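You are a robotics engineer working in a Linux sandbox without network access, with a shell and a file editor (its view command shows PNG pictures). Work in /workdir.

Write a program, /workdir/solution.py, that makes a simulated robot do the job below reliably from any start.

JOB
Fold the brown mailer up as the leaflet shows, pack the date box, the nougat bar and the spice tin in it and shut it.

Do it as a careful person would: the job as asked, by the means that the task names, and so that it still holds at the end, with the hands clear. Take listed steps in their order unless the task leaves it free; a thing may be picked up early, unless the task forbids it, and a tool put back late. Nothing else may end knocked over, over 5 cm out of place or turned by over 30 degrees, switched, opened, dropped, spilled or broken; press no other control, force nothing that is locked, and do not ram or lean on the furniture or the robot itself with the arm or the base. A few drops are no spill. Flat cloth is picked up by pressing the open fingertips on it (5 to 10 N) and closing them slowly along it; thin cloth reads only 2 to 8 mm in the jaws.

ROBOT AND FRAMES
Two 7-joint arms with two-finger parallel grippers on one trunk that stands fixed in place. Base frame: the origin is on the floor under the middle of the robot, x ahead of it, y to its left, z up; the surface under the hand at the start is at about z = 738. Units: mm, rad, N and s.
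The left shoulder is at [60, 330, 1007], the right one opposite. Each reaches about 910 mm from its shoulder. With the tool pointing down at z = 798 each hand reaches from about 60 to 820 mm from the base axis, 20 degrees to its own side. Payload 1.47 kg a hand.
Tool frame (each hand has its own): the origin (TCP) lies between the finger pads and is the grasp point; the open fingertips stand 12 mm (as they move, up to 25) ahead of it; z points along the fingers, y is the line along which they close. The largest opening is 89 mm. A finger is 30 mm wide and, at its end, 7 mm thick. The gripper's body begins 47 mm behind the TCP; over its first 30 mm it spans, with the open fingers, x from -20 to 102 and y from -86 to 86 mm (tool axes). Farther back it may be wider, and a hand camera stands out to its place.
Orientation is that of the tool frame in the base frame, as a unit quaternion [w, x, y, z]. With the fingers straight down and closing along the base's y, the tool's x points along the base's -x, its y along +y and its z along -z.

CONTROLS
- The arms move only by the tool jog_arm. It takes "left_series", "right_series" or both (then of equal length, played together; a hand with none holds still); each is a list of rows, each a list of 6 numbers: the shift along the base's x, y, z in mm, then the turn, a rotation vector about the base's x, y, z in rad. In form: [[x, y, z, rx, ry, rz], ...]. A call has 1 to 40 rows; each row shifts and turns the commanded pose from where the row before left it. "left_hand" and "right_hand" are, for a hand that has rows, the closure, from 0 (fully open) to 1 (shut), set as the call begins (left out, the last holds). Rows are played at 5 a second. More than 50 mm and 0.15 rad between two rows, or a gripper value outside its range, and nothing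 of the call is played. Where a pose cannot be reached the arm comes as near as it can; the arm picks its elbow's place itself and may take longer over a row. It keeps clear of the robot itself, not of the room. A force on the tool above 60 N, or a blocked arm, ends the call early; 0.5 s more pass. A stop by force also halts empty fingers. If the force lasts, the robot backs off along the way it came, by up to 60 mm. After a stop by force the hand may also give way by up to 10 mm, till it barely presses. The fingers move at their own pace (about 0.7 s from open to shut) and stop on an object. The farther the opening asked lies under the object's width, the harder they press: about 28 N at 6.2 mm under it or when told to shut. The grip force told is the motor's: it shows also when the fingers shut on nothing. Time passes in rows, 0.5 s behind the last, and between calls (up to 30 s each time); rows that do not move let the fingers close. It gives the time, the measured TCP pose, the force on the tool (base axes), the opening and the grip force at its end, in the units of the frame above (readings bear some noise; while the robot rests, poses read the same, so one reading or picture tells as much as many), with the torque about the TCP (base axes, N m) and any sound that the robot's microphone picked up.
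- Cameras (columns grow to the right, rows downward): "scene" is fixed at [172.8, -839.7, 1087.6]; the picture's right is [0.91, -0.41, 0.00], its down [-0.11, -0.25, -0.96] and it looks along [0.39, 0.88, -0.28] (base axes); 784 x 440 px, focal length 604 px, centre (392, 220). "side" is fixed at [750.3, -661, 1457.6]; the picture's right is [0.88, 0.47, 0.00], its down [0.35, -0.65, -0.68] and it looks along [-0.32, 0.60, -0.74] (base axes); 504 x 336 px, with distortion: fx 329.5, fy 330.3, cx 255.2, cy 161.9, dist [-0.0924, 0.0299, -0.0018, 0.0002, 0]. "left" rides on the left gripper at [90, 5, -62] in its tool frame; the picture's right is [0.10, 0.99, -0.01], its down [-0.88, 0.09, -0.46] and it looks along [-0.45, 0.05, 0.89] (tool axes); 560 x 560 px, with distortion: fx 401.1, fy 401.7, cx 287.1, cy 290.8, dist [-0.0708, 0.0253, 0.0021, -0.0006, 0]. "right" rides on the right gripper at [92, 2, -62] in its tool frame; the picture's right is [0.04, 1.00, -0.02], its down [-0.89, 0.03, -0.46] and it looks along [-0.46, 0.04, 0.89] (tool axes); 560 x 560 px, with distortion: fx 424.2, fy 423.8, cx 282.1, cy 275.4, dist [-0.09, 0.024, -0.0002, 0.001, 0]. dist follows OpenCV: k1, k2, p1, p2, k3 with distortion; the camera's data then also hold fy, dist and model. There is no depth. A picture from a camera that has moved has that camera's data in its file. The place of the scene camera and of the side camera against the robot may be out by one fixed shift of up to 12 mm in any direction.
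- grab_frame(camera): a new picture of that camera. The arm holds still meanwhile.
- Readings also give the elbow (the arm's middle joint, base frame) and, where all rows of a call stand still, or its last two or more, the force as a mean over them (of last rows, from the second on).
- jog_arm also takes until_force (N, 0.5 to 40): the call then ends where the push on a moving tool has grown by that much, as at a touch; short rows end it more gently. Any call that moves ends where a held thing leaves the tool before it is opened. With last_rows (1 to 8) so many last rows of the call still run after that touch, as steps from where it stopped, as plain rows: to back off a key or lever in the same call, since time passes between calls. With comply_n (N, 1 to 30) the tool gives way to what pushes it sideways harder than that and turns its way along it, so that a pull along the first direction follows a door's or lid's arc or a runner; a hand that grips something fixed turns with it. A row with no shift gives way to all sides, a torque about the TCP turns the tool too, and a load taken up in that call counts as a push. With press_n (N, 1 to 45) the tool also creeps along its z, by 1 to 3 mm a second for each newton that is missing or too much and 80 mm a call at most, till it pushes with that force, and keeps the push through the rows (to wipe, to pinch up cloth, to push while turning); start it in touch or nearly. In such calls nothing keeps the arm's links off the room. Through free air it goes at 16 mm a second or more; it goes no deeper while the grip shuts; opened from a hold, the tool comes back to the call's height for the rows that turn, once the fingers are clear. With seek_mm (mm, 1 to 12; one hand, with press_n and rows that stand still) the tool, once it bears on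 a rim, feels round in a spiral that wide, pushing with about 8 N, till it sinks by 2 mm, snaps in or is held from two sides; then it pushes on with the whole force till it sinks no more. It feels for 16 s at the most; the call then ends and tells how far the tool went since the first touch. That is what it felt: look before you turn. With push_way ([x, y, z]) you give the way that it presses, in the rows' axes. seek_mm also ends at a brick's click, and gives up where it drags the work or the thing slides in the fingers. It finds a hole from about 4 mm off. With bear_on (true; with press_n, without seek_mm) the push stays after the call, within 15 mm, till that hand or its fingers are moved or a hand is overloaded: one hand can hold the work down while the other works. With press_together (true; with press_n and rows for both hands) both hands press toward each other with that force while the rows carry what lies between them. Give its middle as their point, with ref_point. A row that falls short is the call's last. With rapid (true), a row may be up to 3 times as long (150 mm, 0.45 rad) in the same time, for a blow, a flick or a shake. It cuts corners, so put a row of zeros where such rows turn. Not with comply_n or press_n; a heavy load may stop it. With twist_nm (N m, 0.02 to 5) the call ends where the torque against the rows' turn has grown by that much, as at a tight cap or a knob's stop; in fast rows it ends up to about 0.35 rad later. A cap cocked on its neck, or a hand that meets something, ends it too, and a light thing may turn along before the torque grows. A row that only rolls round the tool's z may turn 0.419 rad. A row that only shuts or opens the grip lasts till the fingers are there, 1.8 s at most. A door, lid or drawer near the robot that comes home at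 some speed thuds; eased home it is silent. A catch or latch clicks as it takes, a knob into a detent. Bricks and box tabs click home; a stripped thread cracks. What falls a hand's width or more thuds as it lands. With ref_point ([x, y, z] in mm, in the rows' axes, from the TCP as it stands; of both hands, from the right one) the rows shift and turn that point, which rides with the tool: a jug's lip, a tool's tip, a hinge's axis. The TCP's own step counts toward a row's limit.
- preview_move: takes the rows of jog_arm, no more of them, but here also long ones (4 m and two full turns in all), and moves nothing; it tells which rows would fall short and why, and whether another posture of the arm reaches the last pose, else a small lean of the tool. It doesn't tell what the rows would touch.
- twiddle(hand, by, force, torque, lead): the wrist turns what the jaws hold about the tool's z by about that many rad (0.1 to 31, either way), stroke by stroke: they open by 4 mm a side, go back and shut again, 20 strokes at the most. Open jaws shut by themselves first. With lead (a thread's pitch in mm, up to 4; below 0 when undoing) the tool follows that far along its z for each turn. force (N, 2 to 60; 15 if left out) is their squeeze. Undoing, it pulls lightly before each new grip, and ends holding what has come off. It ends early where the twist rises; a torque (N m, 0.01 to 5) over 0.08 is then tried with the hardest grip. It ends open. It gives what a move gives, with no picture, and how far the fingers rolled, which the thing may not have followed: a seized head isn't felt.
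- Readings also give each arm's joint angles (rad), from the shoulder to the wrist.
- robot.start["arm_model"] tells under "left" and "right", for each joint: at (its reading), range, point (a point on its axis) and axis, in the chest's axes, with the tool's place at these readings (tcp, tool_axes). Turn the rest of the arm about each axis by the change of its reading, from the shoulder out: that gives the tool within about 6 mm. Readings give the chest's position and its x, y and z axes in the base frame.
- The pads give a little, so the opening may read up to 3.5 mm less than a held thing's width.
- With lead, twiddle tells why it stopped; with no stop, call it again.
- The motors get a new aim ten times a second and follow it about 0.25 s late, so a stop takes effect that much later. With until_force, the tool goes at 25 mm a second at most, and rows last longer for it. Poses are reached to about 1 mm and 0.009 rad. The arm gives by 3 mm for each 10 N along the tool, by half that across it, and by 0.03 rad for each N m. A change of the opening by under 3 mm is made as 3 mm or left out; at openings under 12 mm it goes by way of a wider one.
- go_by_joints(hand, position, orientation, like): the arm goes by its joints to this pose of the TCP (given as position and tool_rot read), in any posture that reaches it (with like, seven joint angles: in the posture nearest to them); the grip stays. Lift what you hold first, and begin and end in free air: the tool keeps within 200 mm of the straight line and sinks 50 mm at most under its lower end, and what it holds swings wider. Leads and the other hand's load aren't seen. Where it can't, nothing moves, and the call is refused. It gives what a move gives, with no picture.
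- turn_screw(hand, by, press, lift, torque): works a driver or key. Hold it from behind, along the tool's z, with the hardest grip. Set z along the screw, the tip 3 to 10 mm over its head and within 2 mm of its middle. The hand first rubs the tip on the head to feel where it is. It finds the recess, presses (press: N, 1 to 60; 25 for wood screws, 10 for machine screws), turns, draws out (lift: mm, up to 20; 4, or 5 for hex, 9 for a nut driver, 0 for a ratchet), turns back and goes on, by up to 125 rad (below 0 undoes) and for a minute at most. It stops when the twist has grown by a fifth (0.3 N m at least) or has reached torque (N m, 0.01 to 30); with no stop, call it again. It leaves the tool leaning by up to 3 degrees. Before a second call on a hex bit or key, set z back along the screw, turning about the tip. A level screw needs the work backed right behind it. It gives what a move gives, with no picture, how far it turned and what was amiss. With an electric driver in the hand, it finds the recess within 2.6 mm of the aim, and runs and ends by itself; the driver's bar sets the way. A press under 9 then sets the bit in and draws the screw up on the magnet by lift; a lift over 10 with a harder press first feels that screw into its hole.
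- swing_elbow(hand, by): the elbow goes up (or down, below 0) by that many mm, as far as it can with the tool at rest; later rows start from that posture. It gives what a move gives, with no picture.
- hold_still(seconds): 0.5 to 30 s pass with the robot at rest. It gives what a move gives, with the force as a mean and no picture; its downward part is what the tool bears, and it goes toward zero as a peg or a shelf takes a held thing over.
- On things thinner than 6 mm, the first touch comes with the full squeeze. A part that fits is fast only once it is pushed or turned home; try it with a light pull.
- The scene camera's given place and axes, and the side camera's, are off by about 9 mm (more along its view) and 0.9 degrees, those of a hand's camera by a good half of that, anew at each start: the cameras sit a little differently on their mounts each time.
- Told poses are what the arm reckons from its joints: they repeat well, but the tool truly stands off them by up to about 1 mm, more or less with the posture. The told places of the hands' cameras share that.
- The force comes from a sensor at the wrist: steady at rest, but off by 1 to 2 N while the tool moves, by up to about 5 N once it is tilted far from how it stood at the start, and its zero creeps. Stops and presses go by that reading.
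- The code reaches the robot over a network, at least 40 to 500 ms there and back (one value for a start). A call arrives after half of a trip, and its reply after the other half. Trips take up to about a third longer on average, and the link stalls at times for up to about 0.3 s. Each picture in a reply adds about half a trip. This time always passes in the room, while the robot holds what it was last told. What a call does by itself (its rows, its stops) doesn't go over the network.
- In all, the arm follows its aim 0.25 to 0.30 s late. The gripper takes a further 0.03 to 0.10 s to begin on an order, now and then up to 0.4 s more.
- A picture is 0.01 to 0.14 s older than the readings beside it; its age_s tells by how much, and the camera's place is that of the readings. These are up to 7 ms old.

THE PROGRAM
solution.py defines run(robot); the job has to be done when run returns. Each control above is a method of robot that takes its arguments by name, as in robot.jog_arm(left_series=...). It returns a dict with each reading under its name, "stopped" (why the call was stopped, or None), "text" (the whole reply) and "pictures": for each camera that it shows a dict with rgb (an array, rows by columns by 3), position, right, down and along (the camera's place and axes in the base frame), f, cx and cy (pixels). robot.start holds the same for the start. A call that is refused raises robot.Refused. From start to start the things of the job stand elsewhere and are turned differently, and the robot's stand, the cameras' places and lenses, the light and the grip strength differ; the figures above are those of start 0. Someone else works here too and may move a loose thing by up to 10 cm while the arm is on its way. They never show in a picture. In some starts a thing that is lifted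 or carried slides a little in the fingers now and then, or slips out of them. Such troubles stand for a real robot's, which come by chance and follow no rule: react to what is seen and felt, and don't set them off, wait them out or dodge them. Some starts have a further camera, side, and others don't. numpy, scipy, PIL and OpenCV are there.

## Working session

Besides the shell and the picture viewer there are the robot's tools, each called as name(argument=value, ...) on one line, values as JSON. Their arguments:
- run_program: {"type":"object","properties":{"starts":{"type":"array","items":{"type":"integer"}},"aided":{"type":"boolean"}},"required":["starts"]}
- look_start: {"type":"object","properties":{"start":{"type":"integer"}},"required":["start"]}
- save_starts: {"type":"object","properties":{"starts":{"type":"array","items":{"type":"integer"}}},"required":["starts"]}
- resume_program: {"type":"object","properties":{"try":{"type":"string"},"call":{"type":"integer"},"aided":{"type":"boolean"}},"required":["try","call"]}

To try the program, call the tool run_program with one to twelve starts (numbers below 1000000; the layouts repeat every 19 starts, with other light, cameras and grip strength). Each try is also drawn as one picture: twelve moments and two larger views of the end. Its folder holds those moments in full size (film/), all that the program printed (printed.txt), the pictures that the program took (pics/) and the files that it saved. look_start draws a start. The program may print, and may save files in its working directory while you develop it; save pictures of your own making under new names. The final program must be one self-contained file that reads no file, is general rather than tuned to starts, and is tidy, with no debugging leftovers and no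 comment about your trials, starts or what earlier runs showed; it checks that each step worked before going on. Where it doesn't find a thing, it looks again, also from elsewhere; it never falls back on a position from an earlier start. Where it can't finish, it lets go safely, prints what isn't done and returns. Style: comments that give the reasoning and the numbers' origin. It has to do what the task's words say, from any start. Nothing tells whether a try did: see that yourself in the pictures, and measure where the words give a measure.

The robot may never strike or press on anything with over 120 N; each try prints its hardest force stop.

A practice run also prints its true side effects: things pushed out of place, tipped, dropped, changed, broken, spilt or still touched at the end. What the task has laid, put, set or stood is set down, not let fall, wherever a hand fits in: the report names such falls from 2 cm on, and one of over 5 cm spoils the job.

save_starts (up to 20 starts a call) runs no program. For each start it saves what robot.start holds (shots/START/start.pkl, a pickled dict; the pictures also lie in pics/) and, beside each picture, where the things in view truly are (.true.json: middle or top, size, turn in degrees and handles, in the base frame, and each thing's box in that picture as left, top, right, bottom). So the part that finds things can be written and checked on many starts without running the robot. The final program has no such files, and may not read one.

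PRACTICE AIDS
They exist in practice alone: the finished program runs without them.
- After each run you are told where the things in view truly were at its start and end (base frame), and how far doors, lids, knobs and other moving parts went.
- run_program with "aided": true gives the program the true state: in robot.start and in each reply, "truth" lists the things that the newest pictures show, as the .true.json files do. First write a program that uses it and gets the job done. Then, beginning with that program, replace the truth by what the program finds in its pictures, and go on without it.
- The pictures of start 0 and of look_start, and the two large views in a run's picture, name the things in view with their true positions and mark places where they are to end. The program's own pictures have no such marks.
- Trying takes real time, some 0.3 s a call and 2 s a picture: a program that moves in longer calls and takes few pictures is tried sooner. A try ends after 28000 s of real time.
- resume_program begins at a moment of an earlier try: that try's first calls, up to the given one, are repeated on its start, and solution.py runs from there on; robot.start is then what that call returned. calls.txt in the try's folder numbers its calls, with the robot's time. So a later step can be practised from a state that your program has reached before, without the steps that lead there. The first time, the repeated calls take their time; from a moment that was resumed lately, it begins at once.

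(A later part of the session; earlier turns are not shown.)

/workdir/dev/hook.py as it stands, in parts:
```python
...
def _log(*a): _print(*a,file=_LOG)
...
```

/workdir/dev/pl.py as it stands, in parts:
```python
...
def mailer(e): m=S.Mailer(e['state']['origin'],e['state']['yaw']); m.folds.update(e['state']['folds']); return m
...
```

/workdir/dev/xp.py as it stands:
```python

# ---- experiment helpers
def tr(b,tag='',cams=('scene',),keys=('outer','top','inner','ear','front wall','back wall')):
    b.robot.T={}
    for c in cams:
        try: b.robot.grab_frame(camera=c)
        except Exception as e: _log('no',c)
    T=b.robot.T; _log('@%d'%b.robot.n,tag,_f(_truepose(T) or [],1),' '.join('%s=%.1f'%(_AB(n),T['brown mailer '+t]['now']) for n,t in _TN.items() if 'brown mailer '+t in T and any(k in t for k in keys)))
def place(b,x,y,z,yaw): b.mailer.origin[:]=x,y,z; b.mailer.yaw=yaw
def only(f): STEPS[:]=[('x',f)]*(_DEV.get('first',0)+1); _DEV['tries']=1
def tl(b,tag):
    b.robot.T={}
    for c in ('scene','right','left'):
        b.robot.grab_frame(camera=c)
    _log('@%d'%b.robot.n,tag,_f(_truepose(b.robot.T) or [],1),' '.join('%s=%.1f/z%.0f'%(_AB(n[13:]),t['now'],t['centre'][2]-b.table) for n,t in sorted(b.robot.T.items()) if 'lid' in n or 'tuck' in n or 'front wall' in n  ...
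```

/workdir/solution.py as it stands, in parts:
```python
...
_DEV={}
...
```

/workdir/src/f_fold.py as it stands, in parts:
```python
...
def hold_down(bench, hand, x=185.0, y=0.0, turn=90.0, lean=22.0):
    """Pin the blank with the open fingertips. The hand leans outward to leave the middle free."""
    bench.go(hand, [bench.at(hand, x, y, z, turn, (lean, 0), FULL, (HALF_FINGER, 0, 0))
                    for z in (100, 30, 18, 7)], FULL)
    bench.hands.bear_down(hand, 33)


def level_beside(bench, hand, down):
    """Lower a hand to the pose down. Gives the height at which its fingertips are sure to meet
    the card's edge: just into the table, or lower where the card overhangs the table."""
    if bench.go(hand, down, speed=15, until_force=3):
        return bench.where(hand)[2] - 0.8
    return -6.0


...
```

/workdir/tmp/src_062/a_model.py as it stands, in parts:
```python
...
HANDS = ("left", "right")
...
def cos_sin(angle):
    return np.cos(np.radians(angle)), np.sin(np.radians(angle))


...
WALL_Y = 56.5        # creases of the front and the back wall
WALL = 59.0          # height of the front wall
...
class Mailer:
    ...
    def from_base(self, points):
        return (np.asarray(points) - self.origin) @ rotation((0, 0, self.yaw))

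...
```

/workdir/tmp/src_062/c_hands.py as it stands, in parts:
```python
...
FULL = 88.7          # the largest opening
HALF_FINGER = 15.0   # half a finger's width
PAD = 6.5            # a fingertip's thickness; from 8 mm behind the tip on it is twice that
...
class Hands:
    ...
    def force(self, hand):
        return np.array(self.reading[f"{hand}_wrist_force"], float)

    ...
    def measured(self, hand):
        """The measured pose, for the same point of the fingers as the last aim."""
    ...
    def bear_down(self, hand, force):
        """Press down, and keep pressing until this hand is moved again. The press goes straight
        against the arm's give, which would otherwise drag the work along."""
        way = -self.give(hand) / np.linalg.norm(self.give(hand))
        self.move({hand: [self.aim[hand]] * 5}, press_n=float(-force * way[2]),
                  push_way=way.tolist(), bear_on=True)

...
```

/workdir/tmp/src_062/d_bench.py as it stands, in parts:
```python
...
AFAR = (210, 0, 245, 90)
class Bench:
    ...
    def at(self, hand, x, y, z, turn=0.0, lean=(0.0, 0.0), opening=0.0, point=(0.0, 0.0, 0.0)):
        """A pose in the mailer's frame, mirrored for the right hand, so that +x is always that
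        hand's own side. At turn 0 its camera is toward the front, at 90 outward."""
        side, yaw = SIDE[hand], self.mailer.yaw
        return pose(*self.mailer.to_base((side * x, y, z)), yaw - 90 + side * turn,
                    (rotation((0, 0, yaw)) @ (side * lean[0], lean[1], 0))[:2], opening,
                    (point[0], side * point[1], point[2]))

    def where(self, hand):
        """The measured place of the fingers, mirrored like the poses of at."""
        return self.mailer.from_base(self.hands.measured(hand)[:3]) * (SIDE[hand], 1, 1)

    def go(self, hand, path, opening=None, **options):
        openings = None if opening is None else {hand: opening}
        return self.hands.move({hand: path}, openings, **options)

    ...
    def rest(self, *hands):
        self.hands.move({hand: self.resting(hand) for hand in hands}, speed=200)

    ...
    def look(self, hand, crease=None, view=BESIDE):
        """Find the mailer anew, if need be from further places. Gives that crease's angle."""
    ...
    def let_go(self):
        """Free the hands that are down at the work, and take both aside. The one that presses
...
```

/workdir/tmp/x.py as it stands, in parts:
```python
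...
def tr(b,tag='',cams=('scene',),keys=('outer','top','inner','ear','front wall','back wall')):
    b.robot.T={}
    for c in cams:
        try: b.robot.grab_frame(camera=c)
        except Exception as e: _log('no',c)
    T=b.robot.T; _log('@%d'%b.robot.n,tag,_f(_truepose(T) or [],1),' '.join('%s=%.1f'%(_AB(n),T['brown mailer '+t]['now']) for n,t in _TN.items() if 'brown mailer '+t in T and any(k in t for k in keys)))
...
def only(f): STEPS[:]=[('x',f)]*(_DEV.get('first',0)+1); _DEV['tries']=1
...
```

```bash
cd /workdir
cat > tmp/x1.py <<'E'
def x(b):
    _DEV['fd']=1
    hand='right'
    b.rest(*HANDS)
    b.look(hand, view=AFAR)
    hold_down(b,'left',x=64)
    b.look(hand,'front')
    def finger(y, z):
        return b.at(hand, -18, y, z, 90, point=(0, -PAD, 0))
    b.go(hand, [finger(-125, z) for z in (120, 30, 8)], 0)
    low = level_beside(b, hand, finger(-124, -5))
    _log('low',low)
    into=14
    arc = [finger(into - WALL_Y - WALL * c, low - c * into / 4 + 54 * s)
           for c, s in map(cos_sin, (0,2.5,5,7.5,10,15,20))]
    tr(b,'pre',keys=('front wall',))
    for p in [*np.linspace(finger(-119, low), arc[0], 5), *arc[1:]]:
        b.go(hand,p)
        tr(b,'',keys=('front wall',))
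only(x)
E
cat dev/xp.py tmp/x1.py > tmp/x.py; dev/mk first=3 run=066_start38 extra=tmp/x.py; sed -n 1,60p src/a_model.py
```

```text
resume at call 140
"""Fold the brown mailer, pack the date box, the nougat bar and the spice tin, and shut it.

The flat blank is slid to a spot between the arms, lid toward the robot, so that each hand has
one side of it. From then on one hand holds the mailer while the other folds, in the leaflet's
order: front and back wall, ears, outer side walls, inner side walls, the lid's flaps. Then the
goods go in and the lid is shut. Card springs back, so a flap that has to stand by itself is bent
well past its place and held there for some seconds.

Mailer frame: the origin is under the middle of the bottom, x runs along the long side, y toward
the lid and z up. Lengths are in mm, angles in degrees, forces in N.
"""
import re
from collections import namedtuple
from contextlib import contextmanager, suppress
from copy import deepcopy
from functools import partial
from itertools import product

import cv2
import numpy as np
from scipy.ndimage import binary_closing, distance_transform_edt, map_coordinates, uniform_filter1d
from scipy.optimize import least_squares
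from scipy.spatial.transform import Rotation

HANDS = ("left", "right")
SIDE = {"left": 1, "right": -1}
OTHER = {"left": "right", "right": "left"}


class Setback(Exception):
    """A step did not work; it can be tried again after a new look."""


def rotation(vector):
    return Rotation.from_rotvec(vector, degrees=True).as_matrix()


def cos_sin(angle):
    return np.cos(np.radians(angle)), np.sin(np.radians(angle))


def nearest(angle, to, period=360):
    """The angle, shifted by whole periods to lie as near as it can to another."""
    return to + (angle - to + period / 2) % period - period / 2


def rectangle(x0, x1, y0, y1):
    return [(x0, y0), (x1, y0), (x1, y1), (x0, y1)]


# ---------------------------------------------------------------------------------------------
# The mailer

# Measures of the die cut. The creases lie in the middle of the card's thickness.
CARD = 3.0
WALL_Y = 56.5        # creases of the front and the back wall
WALL = 59.0          # height of the front wall
EAR_X = 87.3         # creases of the ears, and the middle of a finished side wall
SIDE_X = 90.7        # creases of the outer side walls
WING_X = 79.5        # creases of the lid's wings
```

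resume_program(try="066_start38", call=140, aided=true)

```text
start 38: the program ran to its end; ended at 302 s after 32 calls; force stops 0; side effects: parcel is still touched; picture: runs/067_start38/film.png
truly, at the start (base frame, mm): brown mailer middle [526.0, -83.0, 740.0], turned 13.0 degrees; date box middle [646.0, 200.0, 747.0], turned -87.0 degrees; brown mailer inside top [525.0, -79.0, 741.0], turned 13.0 degrees; nougat bar middle [544.0, -395.0, 747.0], turned -104.0 degrees; spice tin middle [423.0, -280.0, 748.0], turned 29.0 degrees; brown mailer lid middle [488.0, 82.0, 740.0], turned to -0.0 degrees (shut 90.0, open 0.0); brown mailer back wall middle [507.0, 0.0, 740.0], turned to -0.0 degrees (shut 90.0, open 0.0); brown mailer left lid wing middle [390.0, 60.0, 740.0], turned to 0.0 degrees (shut 90.0, open 0.0); brown mailer left back ear middle [398.0, -26.0, 740.0], turned to 0.0 degrees (shut 90.0, open 0.0); brown mailer tuck flap middle [470.0, 160.0, 740.0], turned to -0.0 degrees (shut 90.0, open 0.0); brown mailer right lid wing middle [586.0, 105.0, 740.0], turned to 0.0 degrees (shut 90.0, open 0.0); brown mailer right back ear middle [617.0, 24.0, 740.0], turned to 0.0 degrees (shut 90.0, open 0.0); brown mailer left outer wall middle [409.0, -110.0, 740.0], turned to -0.0 degrees (shut 90.0, open 0.0); brown mailer left wall top middle [378.0, -117.0, 740.0], turned to -0.0 degrees (shut 90.0, open 0.0); brown mailer left inner wall middle [347.0, -124.0, 740.0], turned to 0.0 degrees (shut 90.0, open 0.0); brown mailer right outer wall middle [643.0, -56.0, 740.0], turned to -0.0 degrees (shut 90.0, open 0.0)
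truly, at the end (base frame, mm): brown mailer middle [514.0, 2.0, 740.0], turned 88.0 degrees; date box middle [697.0, 262.0, 747.0], turned -45.0 degrees; brown mailer inside top [510.0, 2.0, 741.0], turned 88.0 degrees; nougat bar middle [544.0, -395.0, 747.0], turned -104.0 degrees; spice tin middle [411.0, -309.0, 748.0], turned 31.0 degrees; brown mailer front wall middle [599.0, -1.0, 740.0], turned to 0.0 degrees (shut 90.0, open 0.0); brown mailer right outer wall middle [518.0, 122.0, 740.0], turned to 0.0 degrees (shut 90.0, open 0.0); brown mailer right wall top middle [519.0, 154.0, 740.0], turned to 0.0 degrees (shut 90.0, open 0.0); brown mailer right back ear middle [434.0, 117.0, 740.0], turned to 0.0 degrees (shut 90.0, open 0.0); brown mailer right front ear middle [602.0, 111.0, 740.0], turned to 0.0 degrees (shut 90.0, open 0.0); brown mailer back wall middle [429.0, 4.0, 740.0], turned to 0.0 degrees (shut 90.0, open 0.0); brown mailer right inner wall middle [520.0, 186.0, 740.0], turned to -0.0 degrees (shut 90.0, open 0.0); brown mailer left front ear middle [595.0, -113.0, 740.0], turned to 0.0 degrees (shut 90.0, open 0.0); brown mailer right lid wing middle [347.0, 108.0, 740.0], turned to 0.0 degrees (shut 90.0, open 0.0); brown mailer lid middle [345.0, 7.0, 740.0], turned to -0.0 degrees (shut 90.0, open 0.0); brown mailer left outer wall middle [510.0, -118.0, 740.0], turned to 0.1 degrees (shut 90.0, open 0.0)
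truly, parts that move: brown mailer lid turns from 90 (shut) to 0 (open) degrees: -0 at the start, -0 to -0 on the way, -0 at the end; brown mailer back wall turns from 90 (shut) to 0 (open) degrees: -0 at the start, -0 to -0 on the way, 0 at the end; brown mailer left lid wing turns from 90 (shut) to 0 (open) degrees: 0 at the start, 0 to 0 on the way, 0 at the end; brown mailer left back ear turns from 90 (shut) to 0 (open) degrees: 0 at the start, 0 to 0 on the way, 0 at the end; brown mailer tuck flap turns from 90 (shut) to 0 (open) degrees: -0 at the start, -0 to -0 on the way, -0 at the end; brown mailer right lid wing turns from 90 (shut) to 0 (open) degrees: 0 at the start, 0 to 0 on the way, 0 at the end; brown mailer right back ear turns from 90 (shut) to 0 (open) degrees: 0 at the start, 0 to 0 on the way, 0 at the end; brown mailer left outer wall turns from 90 (shut) to 0 (open) degrees: -0 at the start, -0 to 0.1 on the way, 0.1 at the end
The mailer is folded, packed and shut.
```

```bash
cd /workdir && cut -c1-190 runs/067_start38/log.txt
```

```text
== 3 x (try 0) call 140 t261
 141 x:1818/rest t264 L[230.9 -29.6 162.1]F[-0.1 0.6 0.1]w88.8/0 R[-230.7 -28.3 161.9]F[0.1 0.4 0.5]w88.4/0.1 
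 142 x:1819/look t268 R[-210.2 -0.2 256.4]F[0.0 0.5 0.7]w88.4/0 
@143 look [520.8 0.9 738.6 90.1] err[0.4 -0.1 -0.2] sh[0.80 0.80] 
 144 hold_down:1101 t273 L[50.8 0.1 13.2]F[-0.2 0.1 0.3]w88.8/0 
 145 hold_down:1103/bear_down t275 L[52.3 4.2 7.4]F[-2.7 1.2 26.7]w90.4/1.6 
 146 x:1821/look t276 L[52.2 4.1 7.1]F[-3.5 0.2 31.2]w90.4/2.6 R[-150.4 0.7 256.6]F[-0.2 0.2 0.1]w88.4/0.1 
@147 look [520.5 0.1 738.6 90.1] err[0.1 -0.9 -0.2] sh[0.58 0.58 0.58 0.58] 
 148 x:1824 t281 L[53.1 3.8 7.1]F[-3.3 0.6 31.9]w90.4/2.3 R[17.5 -131.0 7.8]F[-0.0 -0.4 0.8]w0.0/16 
 149 level_beside:1109 t283 L[53.1 3.8 7.1]F[-3.7 -0.2 31.0]w90.4/1.8 R[17.6 -130.1 -0.2]F[-0.2 0.3 0.5]w0.0/16 stopped in row 5 (right hand): touch
low -1.0232861361560481
@150 pre [520.4 1.0 90.2] F=0.0
 151 x:1832 t285 L[53.1 3.8 7.1]F[-3.4 0.0 31.1]w90.4/1.9 R[17.9 -126.4 -0.2]F[-0.0 -0.1 3.0]w0.0/16 
@152  [520.4 1.0 90.2] F=0.0
 153 x:1832 t287 L[53.1 3.8 7.1]F[-3.2 0.2 31.4]w90.4/1.9 R[17.8 -123.8 -0.5]F[-0.4 -0.8 4.1]w0.0/16 
@154  [520.4 1.0 90.2] F=0.0
 155 x:1832 t288 L[53.1 3.8 7.0]F[-3.5 -0.2 31.3]w90.4/1.6 R[17.8 -120.8 -0.4]F[-0.4 -3.5 4.2]w0.0/16 
@156  [520.4 1.0 90.2] F=0.0
 157 x:1832 t290 L[53.5 4.4 6.9]F[-2.5 0.9 32.0]w90.4/2.1 R[16.9 -119.1 -0.1]F[0.6 -7.9 3.6]w0.0/16 
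@158  [519.0 1.0 90.0] F=-0.0
 159 x:1832 t292 L[54.1 5.4 6.5]F[-1.9 1.8 32.0]w91.1/2.5 R[15.9 -116.9 -0.3]F[-0.2 -9.9 4.2]w0.0/15 
@160  [516.6 1.2 89.0] F=-0.0
 161 x:1832 t293 L[54.6 6.0 5.9]F[-1.7 2.7 32.1]w91.7/2.9 R[15.1 -115.4 -0.0]F[-0.5 -9.9 2.3]w0.0/16 
@162  [515.4 1.6 88.4] F=-0.0
 163 x:1832 t295 L[54.8 6.4 5.9]F[-1.1 3.8 32.8]w91.7/3.5 R[14.5 -114.7 1.4]F[-0.7 -9.2 0.2]w0.0/16 
@164  [514.6 1.6 88.4] F=1.6
 165 x:1832 t296 L[54.9 6.4 5.8]F[-1.0 3.7 32.5]w91.7/3.3 R[14.7 -114.5 3.6]F[-1.0 -8.8 0.6]w0.0/16 
@166  [514.6 1.6 88.4] F=3.8
 167 x:1832 t298 L[54.9 6.4 5.8]F[-1.0 3.8 32.9]w91.7/3.9 R[14.7 -114.3 5.5]F[-0.8 -9.4 -0.4]w0.0/15 
@168  [514.4 1.6 88.4] F=5.7
 169 x:1832 t300 L[54.9 6.6 5.8]F[-1.0 4.5 33.1]w91.7/3.5 R[14.7 -113.3 9.8]F[-0.5 -10.7 -1.0]w0.0/16 
@170  [514.4 1.6 88.4] F=9.9
 171 x:1832 t301 L[54.9 6.7 5.7]F[-1.2 3.9 32.2]w91.7/3.2 R[17.3 -105.7 12.5]F[-0.4 0.3 0.3]w0.0/16 
@172  [514.2 1.6 88.2] F=0.0
## The mailer is folded, packed and shut.
## end t301 real 58 cpu 1
```

```bash
cd /workdir && ls runs/040_start0 tmp | head -80; dev/st 040_start0 3 0 170 | sed -n 8,14p; dev/st 040_start1 3 0 170 | sed -n 8,14p; for s in 44 46 47 49 50 54; do dev/st 066_start$s 3 0 170 | grep -E "pry_front:1127"; done
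```

```text
runs/040_start0:
calls.txt
film
film.png
log.txt
pics
pics.pkl
printed.txt
solution.py
states.json

tmp:
a.png
a.py
c1.py
c2.py
e.py
e16.py
e23.py
e25.py
ed1.py
edge.py
ev.py
ev2.pkl
ev2.py
leaf.png
log.txt
m.png
m1.png
m2.png
parts.py
plan.py
q.py
s1
s2
s3
s4
s5
s6
scenes.png
sides.png
src_038
src_039
src_040
src_054
src_058
src_062
ss.txt
states.json
t.py
t1.py
t2.py
truth.pkl
w.py
x.py
x1.py
@137 look [511.0 0.8 738.6 89.7] err[-0.6 0.4 0.1] sh[0.62 0.62 0.62 0.62] 
 138 pry_front:1094 t234 L[51.6 6.7 6.9]F[-3 2 32]w89.9/2.8 R[18.5 -131.4 7.6]F[-0 0 0]w0.0/20 
 139 level_beside:1083 t236 L[51.6 6.7 6.9]F[-3 2 32]w89.9/2.9 R[18.1 -129.3 -0.1]F[-0 1 0]w0.0/20 stopped in row 5 (right hand): touch
 140 pry_front:1100 t238 L[52.0 8.7 6.9]F[-1 6 34]w89.9/3 R[15.4 -116.8 3.3]F[0 -13 0]w0.0/20 
 141 pry_front:1101 t243 L[52.2 8.5 6.9]F[-1 5 33]w89.9/2.5 R[17.6 -131.7 89.7]F[-0 1 -0]w0.0/20 
 142 fold:1067/rest t246 L[52.3 8.3 6.9]F[-2 5 33]w89.9/3.3 R[-230.2 -30.7 149.9]F[-0 0 -0]w0.0/20 
 143 fold:1068/look t249 L[52.3 8.3 6.9]F[-2 5 33]w89.9/2.8 R[-149.1 -0.1 256.2]F[-0 1 -0]w88.7/0 
@199 look [507.1 -2.1 745.7 89.3] err[-1.5 -0.7 -0.4] sh[0.49 0.49 0.49 0.49] 
 200 pry_front:1094 t344 L[52.1 3.9 7.0]F[-4 0 30]w90.0/1.5 R[19.1 -127.4 8.7]F[0 0 0]w0.0/21 
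 201 level_beside:1083 t345 L[52.2 4.0 7.0]F[-4 0 30]w90.0/1.2 R[18.6 -126.3 -0.2]F[-0 -0 0]w0.0/22 stopped in row 5 (right hand): touch
 202 pry_front:1100 t347 L[52.3 5.6 6.8]F[-2 3 32]w90.0/2.6 R[17.9 -111.4 2.5]F[1 -5 3]w0.0/22 
 203 pry_front:1101 t352 L[52.4 5.5 6.8]F[-2 4 32]w90.0/2.2 R[18.5 -132.3 89.4]F[-0 0 0]w0.0/22 
 204 fold:1067/rest t355 L[52.4 5.5 6.8]F[-3 3 32]w90.0/2.4 R[-229.5 -37.0 149.7]F[0 0 0]w0.0/22 
 205 fold:1068/look t359 L[52.4 5.4 6.8]F[-2 3 34]w90.0/1.9 R[-149.4 -0.9 255.9]F[-0 0 0]w88.9/0 
 222 pry_front:1127 t388 L[51.9 7.1 7.4]F[-2 3 32]w89.9/2.2 R[18.0 -131.6 89.7]F[-0 0 0]w0.0/23 
 80 pry_front:1127 t194 L[53.4 9.3 8.0]F[-2 5 33]w90.4/3.6 R[18.8 -132.0 90.0]F[0 0 0]w0.0/22 
 101 pry_front:1127 t236 L[54.3 8.0 7.1]F[-3 3 33]w89.9/2.3 R[18.4 -131.6 89.9]F[-0 -0 -0]w0.0/18 
 169 pry_front:1127 t314 L[51.0 9.2 6.7]F[-2 5 33]w90.4/3.4 R[18.2 -133.0 89.7]F[0 0 -0]w0.0/23 
 161 pry_front:1127 t285 L[50.1 9.5 7.4]F[-3 3 32]w90.0/2.2 R[17.7 -132.0 90.6]F[-0 -0 0]w0.0/18 
 143 pry_front:1127 t256 L[50.4 8.6 7.1]F[-3 3 32]w90.0/3.1 R[18.0 -132.2 89.0]F[-1 -0 0]w0.0/22 
```

```bash
cd /workdir && cat > tmp/x1.py <<'E'
def hold_mid(bench, hand):
    bench.go(hand, [bench.at(hand, 26, 22, z, 90, (22, 0), 0, (HALF_FINGER, 0, 0))
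                    for z in (100, 30, 18, 7)], 0)
    bench.hands.bear_down(hand, 33)
def x(b):
    _DEV['fd']=1
    hand='right'
    b.rest(*HANDS)
    for N in (10,12,14,16):
        b.look(hand, view=AFAR)
        hold_mid(b,'left')
        b.look(hand,'front')
        def finger(y, z):
            return b.at(hand, -22, y, z, 90, point=(0, -PAD, 0))
        b.go(hand, [finger(-125, z) for z in (120, 30, 8)], 0)
        low = level_beside(b, hand, finger(-124, -5))
        into=8
        b.go(hand, np.linspace(finger(-119, low), finger(into-115.5, low-2), 4))
        push=-b.mailer.from_base(b.mailer.origin+b.hands.force(hand))[1]
        into+=np.clip((N-push)/0.7,0,14)
        _log('N',N,'push',push,'into',into)
        arc = [finger(into*np.interp(a,[30,60],[1,0.4]) - WALL_Y - WALL * cos_sin(a)[0], low - cos_sin(a)[0] * N*0.19 + 54 * cos_sin(a)[1])
               for a in range(0,61,5)]
        b.go(hand,arc[0],speed=20)
        tr(b,'pushed',keys=('front wall',))
        b.go(hand, [*arc[1:], arc[-1]])
        tr(b,'top',keys=('front wall',))
        b.go(hand,[finger(-105, 42), finger(-122, 40), finger(-125, 90)])
        b.mailer.folds['front']=29
        b.rest(hand)
        a=b.look(hand,'front')
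        b.let_go()
        if a>15: break
only(x)
E
cat dev/xp.py tmp/x1.py > tmp/x.py; dev/mk first=3 run=066_start38 extra=tmp/x.py
```

```text
resume at call 140
```

resume_program(try="066_start38", call=140, aided=true)

```text
start 38: the program ran to its end; ended at 444 s after 81 calls; force stops 0; side effects: none; picture: runs/068_start38/film.png
truly, at the start (base frame, mm): brown mailer middle [526.0, -83.0, 740.0], turned 13.0 degrees; date box middle [646.0, 200.0, 747.0], turned -87.0 degrees; brown mailer inside top [525.0, -79.0, 741.0], turned 13.0 degrees; nougat bar middle [544.0, -395.0, 747.0], turned -104.0 degrees; spice tin middle [423.0, -280.0, 748.0], turned 29.0 degrees; brown mailer lid middle [488.0, 82.0, 740.0], turned to -0.0 degrees (shut 90.0, open 0.0); brown mailer back wall middle [507.0, 0.0, 740.0], turned to -0.0 degrees (shut 90.0, open 0.0); brown mailer left lid wing middle [390.0, 60.0, 740.0], turned to 0.0 degrees (shut 90.0, open 0.0); brown mailer left back ear middle [398.0, -26.0, 740.0], turned to 0.0 degrees (shut 90.0, open 0.0); brown mailer tuck flap middle [470.0, 160.0, 740.0], turned to -0.0 degrees (shut 90.0, open 0.0); brown mailer right lid wing middle [586.0, 105.0, 740.0], turned to 0.0 degrees (shut 90.0, open 0.0); brown mailer right back ear middle [617.0, 24.0, 740.0], turned to 0.0 degrees (shut 90.0, open 0.0); brown mailer left outer wall middle [409.0, -110.0, 740.0], turned to -0.0 degrees (shut 90.0, open 0.0); brown mailer left wall top middle [378.0, -117.0, 740.0], turned to -0.0 degrees (shut 90.0, open 0.0); brown mailer left inner wall middle [347.0, -124.0, 740.0], turned to 0.0 degrees (shut 90.0, open 0.0); brown mailer right outer wall middle [643.0, -56.0, 740.0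], turned to -0.0 degrees (shut 90.0, open 0.0)
truly, at the end (base frame, mm): brown mailer middle [500.0, 2.0, 740.0], turned 88.0 degrees; date box middle [697.0, 262.0, 747.0], turned -45.0 degrees; brown mailer inside top [496.0, 2.0, 741.0], turned 88.0 degrees; nougat bar middle [544.0, -395.0, 747.0], turned -104.0 degrees; spice tin middle [411.0, -309.0, 748.0], turned 31.0 degrees; brown mailer right inner wall middle [506.0, 186.0, 740.0], turned to -0.0 degrees (shut 90.0, open 0.0); brown mailer left inner wall middle [494.0, -182.0, 740.0], turned to -0.0 degrees (shut 90.0, open 0.0); brown mailer right wall top middle [505.0, 154.0, 740.0], turned to 0.0 degrees (shut 90.0, open 0.0); brown mailer left wall top middle [495.0, -150.0, 740.0], turned to 0.0 degrees (shut 90.0, open 0.0); brown mailer left front ear middle [581.0, -113.0, 740.0], turned to 0.0 degrees (shut 90.0, open 0.0); brown mailer right outer wall middle [504.0, 122.0, 740.0], turned to 0.1 degrees (shut 90.0, open 0.0); brown mailer left outer wall middle [496.0, -118.0, 740.0], turned to 0.0 degrees (shut 90.0, open 0.0); brown mailer right front ear middle [588.0, 111.0, 740.0], turned to 0.0 degrees (shut 90.0, open 0.0); brown mailer right back ear middle [420.0, 117.0, 740.0], turned to 0.0 degrees (shut 90.0, open 0.0); brown mailer left back ear middle [412.0, -108.0, 740.0], turned to 0.0 degrees (shut 90.0, open 0.0); brown mailer front wall middle [585.0, -1.0, 740.0], turned to 0.0 degrees (shut 90.0, open 0.0)
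truly, parts that move: brown mailer lid turns from 90 (shut) to 0 (open) degrees: -0 at the start, -0 to -0 on the way, -0 at the end; brown mailer back wall turns from 90 (shut) to 0 (open) degrees: -0 at the start, -0 to -0 on the way, 0 at the end; brown mailer left lid wing turns from 90 (shut) to 0 (open) degrees: 0 at the start, 0 to 0 on the way, 0 at the end; brown mailer left back ear turns from 90 (shut) to 0 (open) degrees: 0 at the start, 0 to 0 on the way, 0 at the end; brown mailer tuck flap turns from 90 (shut) to 0 (open) degrees: -0 at the start, -0 to -0 on the way, -0 at the end; brown mailer right lid wing turns from 90 (shut) to 0 (open) degrees: 0 at the start, 0 to 0 on the way, 0 at the end; brown mailer right back ear turns from 90 (shut) to 0 (open) degrees: 0 at the start, 0 to 0 on the way, 0 at the end; brown mailer left outer wall turns from 90 (shut) to 0 (open) degrees: -0 at the start, -0 to -0 on the way, 0 at the end
The mailer is folded, packed and shut.
```

```bash
cd /workdir && grep -v -E "/look|/rest|/lift|let_go|ease_off" runs/068_start38/log.txt | cut -c1-170
```

```text
== 3 x (try 0) call 140 t261
@143 look [520.8 0.3 738.6 90.1] err[0.4 -0.6 -0.2] sh[0.79 0.79] 
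 144 hold_mid:1816 t273 L[12.3 21.6 13.0]F[0.1 0.2 0.4]w0.0/17 
 145 hold_mid:1818/bear_down t275 L[13.1 24.0 8.6]F[-3.8 -0.8 27.3]w0.0/15 
@147 look [520.3 0.3 738.6 90.1] err[-0.1 -0.7 -0.1] sh[0.65 0.65 0.65 0.65] 
 148 x:1829 t281 L[13.2 23.7 8.6]F[-3.7 -1.8 30.0]w0.0/15 R[21.1 -130.4 7.4]F[-0.5 0.2 0.3]w0.0/16 
 149 level_beside:1109 t283 L[13.3 23.7 8.6]F[-3.9 -2.0 30.1]w0.0/15 R[21.4 -130.0 -0.2]F[-0.5 0.4 0.3]w0.0/16 stopped in row 5 (right hand): touch
 150 x:1832 t285 L[13.9 25.2 8.5]F[-1.7 2.0 32.4]w0.0/15 R[20.5 -118.8 -0.0]F[0.5 -7.0 1.9]w0.0/16 
N 10 push 7.000962040655434 into 12.284339941920809
 151 x:1838 t286 L[14.5 25.7 8.4]F[-0.7 3.5 33.4]w0.0/16 R[22.1 -112.7 2.4]F[-1.3 -1.5 7.3]w0.0/16 
@152 pushed [517.6 1.6 89.6] F=-0.0
 153 x:1840 t290 L[14.5 25.7 8.4]F[-0.8 3.0 32.8]w0.0/15 R[21.6 -87.3 44.8]F[-0.5 0.1 0.5]w0.0/16 
@154 top [517.6 1.6 89.6] F=-0.0
 155 x:1842 t292 L[14.5 25.7 8.4]F[-0.8 3.2 32.5]w0.0/15 R[21.3 -131.5 89.3]F[-0.3 -0.1 0.3]w0.0/16 
@158 look [517.8 1.1 738.6 89.6] err[0.2 -0.5 -0.0] sh[0.46 0.66 0.46 0.66] 
@163 look [515.3 1.5 738.6 89.8] err[0.1 0.2 -0.2] sh[0.78 0.78] 
 164 hold_mid:1816 t317 L[12.7 22.3 12.3]F[-0.0 0.1 0.0]w0.0/17 
 165 hold_mid:1818/bear_down t319 L[13.7 24.1 8.5]F[-1.9 -0.5 27.4]w0.0/15 
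@167 look [515.4 1.0 738.6 89.8] err[0.2 -0.6 -0.0] sh[0.64 0.64 0.64 0.64] 
 168 x:1829 t325 L[14.2 24.2 8.4]F[-2.5 -0.4 30.9]w0.0/15 R[22.5 -132.2 7.7]F[0.0 -0.1 0.9]w0.0/17 
 169 level_beside:1109 t327 L[14.2 24.2 8.4]F[-2.4 -0.5 30.7]w0.0/14 R[22.4 -131.1 -0.4]F[-0.5 0.4 0.8]w0.0/17 stopped in row 5 (right hand): touch
 170 x:1832 t328 L[14.5 25.2 8.4]F[-1.2 2.1 32.0]w0.0/15 R[20.4 -119.0 -0.3]F[-0.2 -7.7 1.2]w0.0/17 
N 12 push 7.700565898129069 into 14.142048716958474
 171 x:1838 t330 L[14.8 25.9 8.3]F[-0.7 3.1 32.6]w0.0/15 R[22.3 -111.0 2.5]F[-0.2 -1.9 6.5]w0.0/15 
@172 pushed [512.8 1.8 89.4] F=-0.0
 173 x:1840 t334 L[14.8 26.0 8.3]F[-0.6 3.0 32.4]w0.0/15 R[22.1 -86.7 44.7]F[-0.2 0.1 0.2]w0.0/17 
@174 top [512.8 1.8 89.4] F=-0.0
 175 x:1842 t337 L[14.8 26.0 8.3]F[-0.6 3.5 32.6]w0.0/15 R[21.9 -131.5 89.4]F[-0.1 -0.1 0.3]w0.0/18 
@178 look [512.7 1.0 738.6 89.3] err[-0.1 -0.8 -0.1] sh[0.46 0.64 0.46 0.64] 
@183 look [512.9 0.8 738.6 89.2] err[0.1 -0.1 -0.1] sh[0.78 0.78] 
 184 hold_mid:1816 t362 L[11.2 22.1 12.0]F[-0.4 0.3 0.5]w0.0/18 
 185 hold_mid:1818/bear_down t364 L[12.5 24.3 8.3]F[-3.5 -1.4 26.4]w0.0/15 
@187 look [513.1 0.2 738.6 89.2] err[0.3 -0.8 -0.0] sh[0.63 0.63 0.63 0.63] 
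 188 x:1829 t370 L[13.3 24.6 8.3]F[-3.7 -1.2 29.7]w0.0/15 R[23.0 -131.0 7.3]F[-0.3 0.6 0.5]w0.0/17 
 189 level_beside:1109 t372 L[13.3 24.6 8.3]F[-3.8 -1.5 29.5]w0.0/15 R[23.2 -130.5 -0.5]F[-0.1 0.3 0.5]w0.0/17 stopped in row 5 (right hand): touch
 190 x:1832 t374 L[14.0 26.0 8.5]F[-2.4 1.0 30.9]w0.0/15 R[20.7 -118.7 -0.3]F[0.6 -6.4 1.9]w0.0/17 
N 14 push 6.39278592980051 into 18.867448671713557
 191 x:1838 t375 L[14.5 26.6 8.3]F[-1.5 2.2 31.5]w0.0/16 R[22.8 -107.0 2.7]F[-0.2 -2.1 7.5]w0.0/16 
@192 pushed [509.8 1.6 88.7] F=-0.0
 193 x:1840 t379 L[14.5 26.5 8.3]F[-1.3 2.7 32.1]w0.0/15 R[21.5 -85.3 44.2]F[-0.7 -0.1 0.1]w0.0/17 
@194 top [509.8 1.6 88.7] F=-0.0
 195 x:1842 t382 L[14.5 26.5 8.3]F[-1.0 2.9 32.3]w0.0/16 R[21.4 -132.0 90.4]F[-0.4 0.2 0.0]w0.0/17 
@198 look [510.2 1.1 738.6 88.7] err[0.2 -0.5 0.0] sh[0.45 0.63 0.45 0.63] 
@203 look [509.0 1.4 738.6 88.8] err[0.4 0.1 -0.2] sh[0.77 0.77] 
 204 hold_mid:1816 t406 L[11.9 20.9 12.8]F[-0.4 -0.0 -0.1]w0.0/18 
 205 hold_mid:1818/bear_down t408 L[13.6 23.8 8.6]F[-4.2 -1.4 26.8]w0.0/15 
@207 look [509.0 0.8 738.6 88.8] err[0.2 -0.6 0.2] sh[0.63 0.63 0.63 0.63] 
 208 x:1829 t415 L[14.2 23.8 8.7]F[-2.6 -0.8 30.2]w0.0/15 R[22.7 -133.1 7.2]F[-0.4 0.3 0.5]w0.0/12 
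 209 level_beside:1109 t417 L[14.2 23.8 8.7]F[-2.7 -0.6 30.4]w0.0/15 R[22.8 -132.7 -0.2]F[-0.7 0.2 0.6]w0.0/12 stopped in row 5 (right hand): touch
 210 x:1832 t418 L[14.8 25.3 8.6]F[-1.3 2.3 32.3]w0.0/15 R[20.2 -118.6 -0.3]F[0.1 -6.4 1.9]w0.0/12 
N 16 push 6.3986746341249185 into 21.71617909410726
 211 x:1838 t420 L[15.3 26.2 8.3]F[0.4 4.7 34.1]w0.0/16 R[21.3 -106.0 2.5]F[-0.7 -5.5 7.6]w0.0/15 
@212 pushed [501.2 2.2 88.1] F=-0.0
 213 x:1840 t424 L[15.3 26.2 8.3]F[-0.5 3.9 33.5]w0.0/15 R[22.3 -83.7 44.2]F[-0.1 0.2 0.4]w0.0/12 
@214 top [501.2 2.2 88.1] F=0.0
 215 x:1842 t427 L[15.3 26.2 8.3]F[-0.3 3.8 33.7]w0.0/16 R[22.1 -131.7 89.9]F[-0.4 0.7 0.6]w0.0/12 
@218 look [501.4 2.0 738.6 87.8] err[0.2 -0.2 -0.2] sh[0.51 0.63 0.51 0.63] 
## The mailer is folded, packed and shut.
## end t444 real 240 cpu 4
```

```bash
cd /workdir
cat > tmp/x1.py <<'E'
def x(b):
    _DEV['fd']=1
    hand='right'
    b.rest(*HANDS)
    b.look(hand, view=AFAR)
    hold_down(b,'left',x=64)
    b.look(hand,'front')
    def finger(y, z):
        return b.at(hand, -18, y, z, 90, (0,-4), FULL, (0, FULL/2, 0))
    b.go(hand, [b.at(hand, 30, -80, 140, 90)]+[finger(-125, z) for z in (100, 30, 8)], FULL)
    low = level_beside(b, hand, finger(-124, -5))
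    _log('low',low)
    into=12
    arc = [finger(into - WALL_Y - WALL * c, low - c * into / 4 + 54 * s)
           for c, s in map(cos_sin, (0,2.5,5,7.5,10,12.5,15,20,25,30))]
    tr(b,'pre',keys=('front wall',))
    for p in [*np.linspace(finger(-119, low), arc[0], 5), *arc[1:]]:
        b.go(hand,p)
        m=b.hands.measured(hand)
        tr(b,'lean %s at %s'%(np.round(m[4:6],1),np.round(b.where(hand),1)),keys=('front wall',))
only(x)
E
cat dev/xp.py tmp/x1.py > tmp/x.py; dev/mk first=3 run=066_start38 extra=tmp/x.py
```

```text
resume at call 140
```

resume_program(try="066_start38", call=140, aided=true)

```text
start 38: the program ran to its end; ended at 307 s after 38 calls; force stops 0; side effects: parcel is still touched; picture: runs/069_start38/film.png
truly, at the start (base frame, mm): brown mailer middle [526.0, -83.0, 740.0], turned 13.0 degrees; date box middle [646.0, 200.0, 747.0], turned -87.0 degrees; brown mailer inside top [525.0, -79.0, 741.0], turned 13.0 degrees; nougat bar middle [544.0, -395.0, 747.0], turned -104.0 degrees; spice tin middle [423.0, -280.0, 748.0], turned 29.0 degrees; brown mailer lid middle [488.0, 82.0, 740.0], turned to -0.0 degrees (shut 90.0, open 0.0); brown mailer back wall middle [507.0, 0.0, 740.0], turned to -0.0 degrees (shut 90.0, open 0.0); brown mailer left lid wing middle [390.0, 60.0, 740.0], turned to 0.0 degrees (shut 90.0, open 0.0); brown mailer left back ear middle [398.0, -26.0, 740.0], turned to 0.0 degrees (shut 90.0, open 0.0); brown mailer tuck flap middle [470.0, 160.0, 740.0], turned to -0.0 degrees (shut 90.0, open 0.0); brown mailer right lid wing middle [586.0, 105.0, 740.0], turned to 0.0 degrees (shut 90.0, open 0.0); brown mailer right back ear middle [617.0, 24.0, 740.0], turned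 to 0.0 degrees (shut 90.0, open 0.0); brown mailer left outer wall middle [409.0, -110.0, 740.0], turned to -0.0 degrees (shut 90.0, open 0.0); brown mailer left wall top middle [378.0, -117.0, 740.0], turned to -0.0 degrees (shut 90.0, open 0.0); brown mailer left inner wall middle [347.0, -124.0, 740.0], turned to 0.0 degrees (shut 90.0, open 0.0); brown mailer right outer wall middle [643.0, -56.0, 740.0], turned to -0.0 degrees (shut 90.0, open 0.0)
truly, at the end (base frame, mm): brown mailer middle [514.0, 2.0, 740.0], turned 88.0 degrees; date box middle [697.0, 262.0, 747.0], turned -45.0 degrees; brown mailer inside top [510.0, 2.0, 741.0], turned 88.0 degrees; nougat bar middle [544.0, -395.0, 747.0], turned -104.0 degrees; spice tin middle [411.0, -309.0, 748.0], turned 31.0 degrees; brown mailer front wall middle [599.0, -1.0, 740.0], turned to 0.1 degrees (shut 90.0, open 0.0); brown mailer right outer wall middle [517.0, 122.0, 740.0], turned to 0.0 degrees (shut 90.0, open 0.0); brown mailer right wall top middle [518.0, 154.0, 740.0], turned to 0.0 degrees (shut 90.0, open 0.0); brown mailer right back ear middle [433.0, 117.0, 740.0], turned to 0.0 degrees (shut 90.0, open 0.0); brown mailer back wall middle [428.0, 4.0, 740.0], turned to 0.0 degrees (shut 90.0, open 0.0); brown mailer right front ear middle [601.0, 111.0, 740.0], turned to 0.0 degrees (shut 90.0, open 0.0); brown mailer right inner wall middle [519.0, 186.0, 740.0], turned to -0.0 degrees (shut 90.0, open 0.0); brown mailer left front ear middle [594.0, -113.0, 740.0], turned to 0.0 degrees (shut 90.0, open 0.0); brown mailer left outer wall middle [510.0, -118.0, 740.0], turned to 0.1 degrees (shut 90.0, open 0.0); brown mailer right lid wing middle [346.0, 108.0, 740.0], turned to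 0.0 degrees (shut 90.0, open 0.0); brown mailer lid middle [344.0, 7.0, 740.0], turned to -0.0 degrees (shut 90.0, open 0.0)
truly, parts that move: brown mailer lid turns from 90 (shut) to 0 (open) degrees: -0 at the start, -0 to -0 on the way, -0 at the end; brown mailer back wall turns from 90 (shut) to 0 (open) degrees: -0 at the start, -0 to -0 on the way, 0 at the end; brown mailer left lid wing turns from 90 (shut) to 0 (open) degrees: 0 at the start, 0 to 0 on the way, 0 at the end; brown mailer left back ear turns from 90 (shut) to 0 (open) degrees: 0 at the start, 0 to 0 on the way, 0 at the end; brown mailer tuck flap turns from 90 (shut) to 0 (open) degrees: -0 at the start, -0 to -0 on the way, -0 at the end; brown mailer right lid wing turns from 90 (shut) to 0 (open) degrees: 0 at the start, 0 to 0 on the way, 0 at the end; brown mailer right back ear turns from 90 (shut) to 0 (open) degrees: 0 at the start, 0 to 0 on the way, 0 at the end; brown mailer left outer wall turns from 90 (shut) to 0 (open) degrees: -0 at the start, -0 to 0.1 on the way, 0.1 at the end
The mailer is folded, packed and shut.
```

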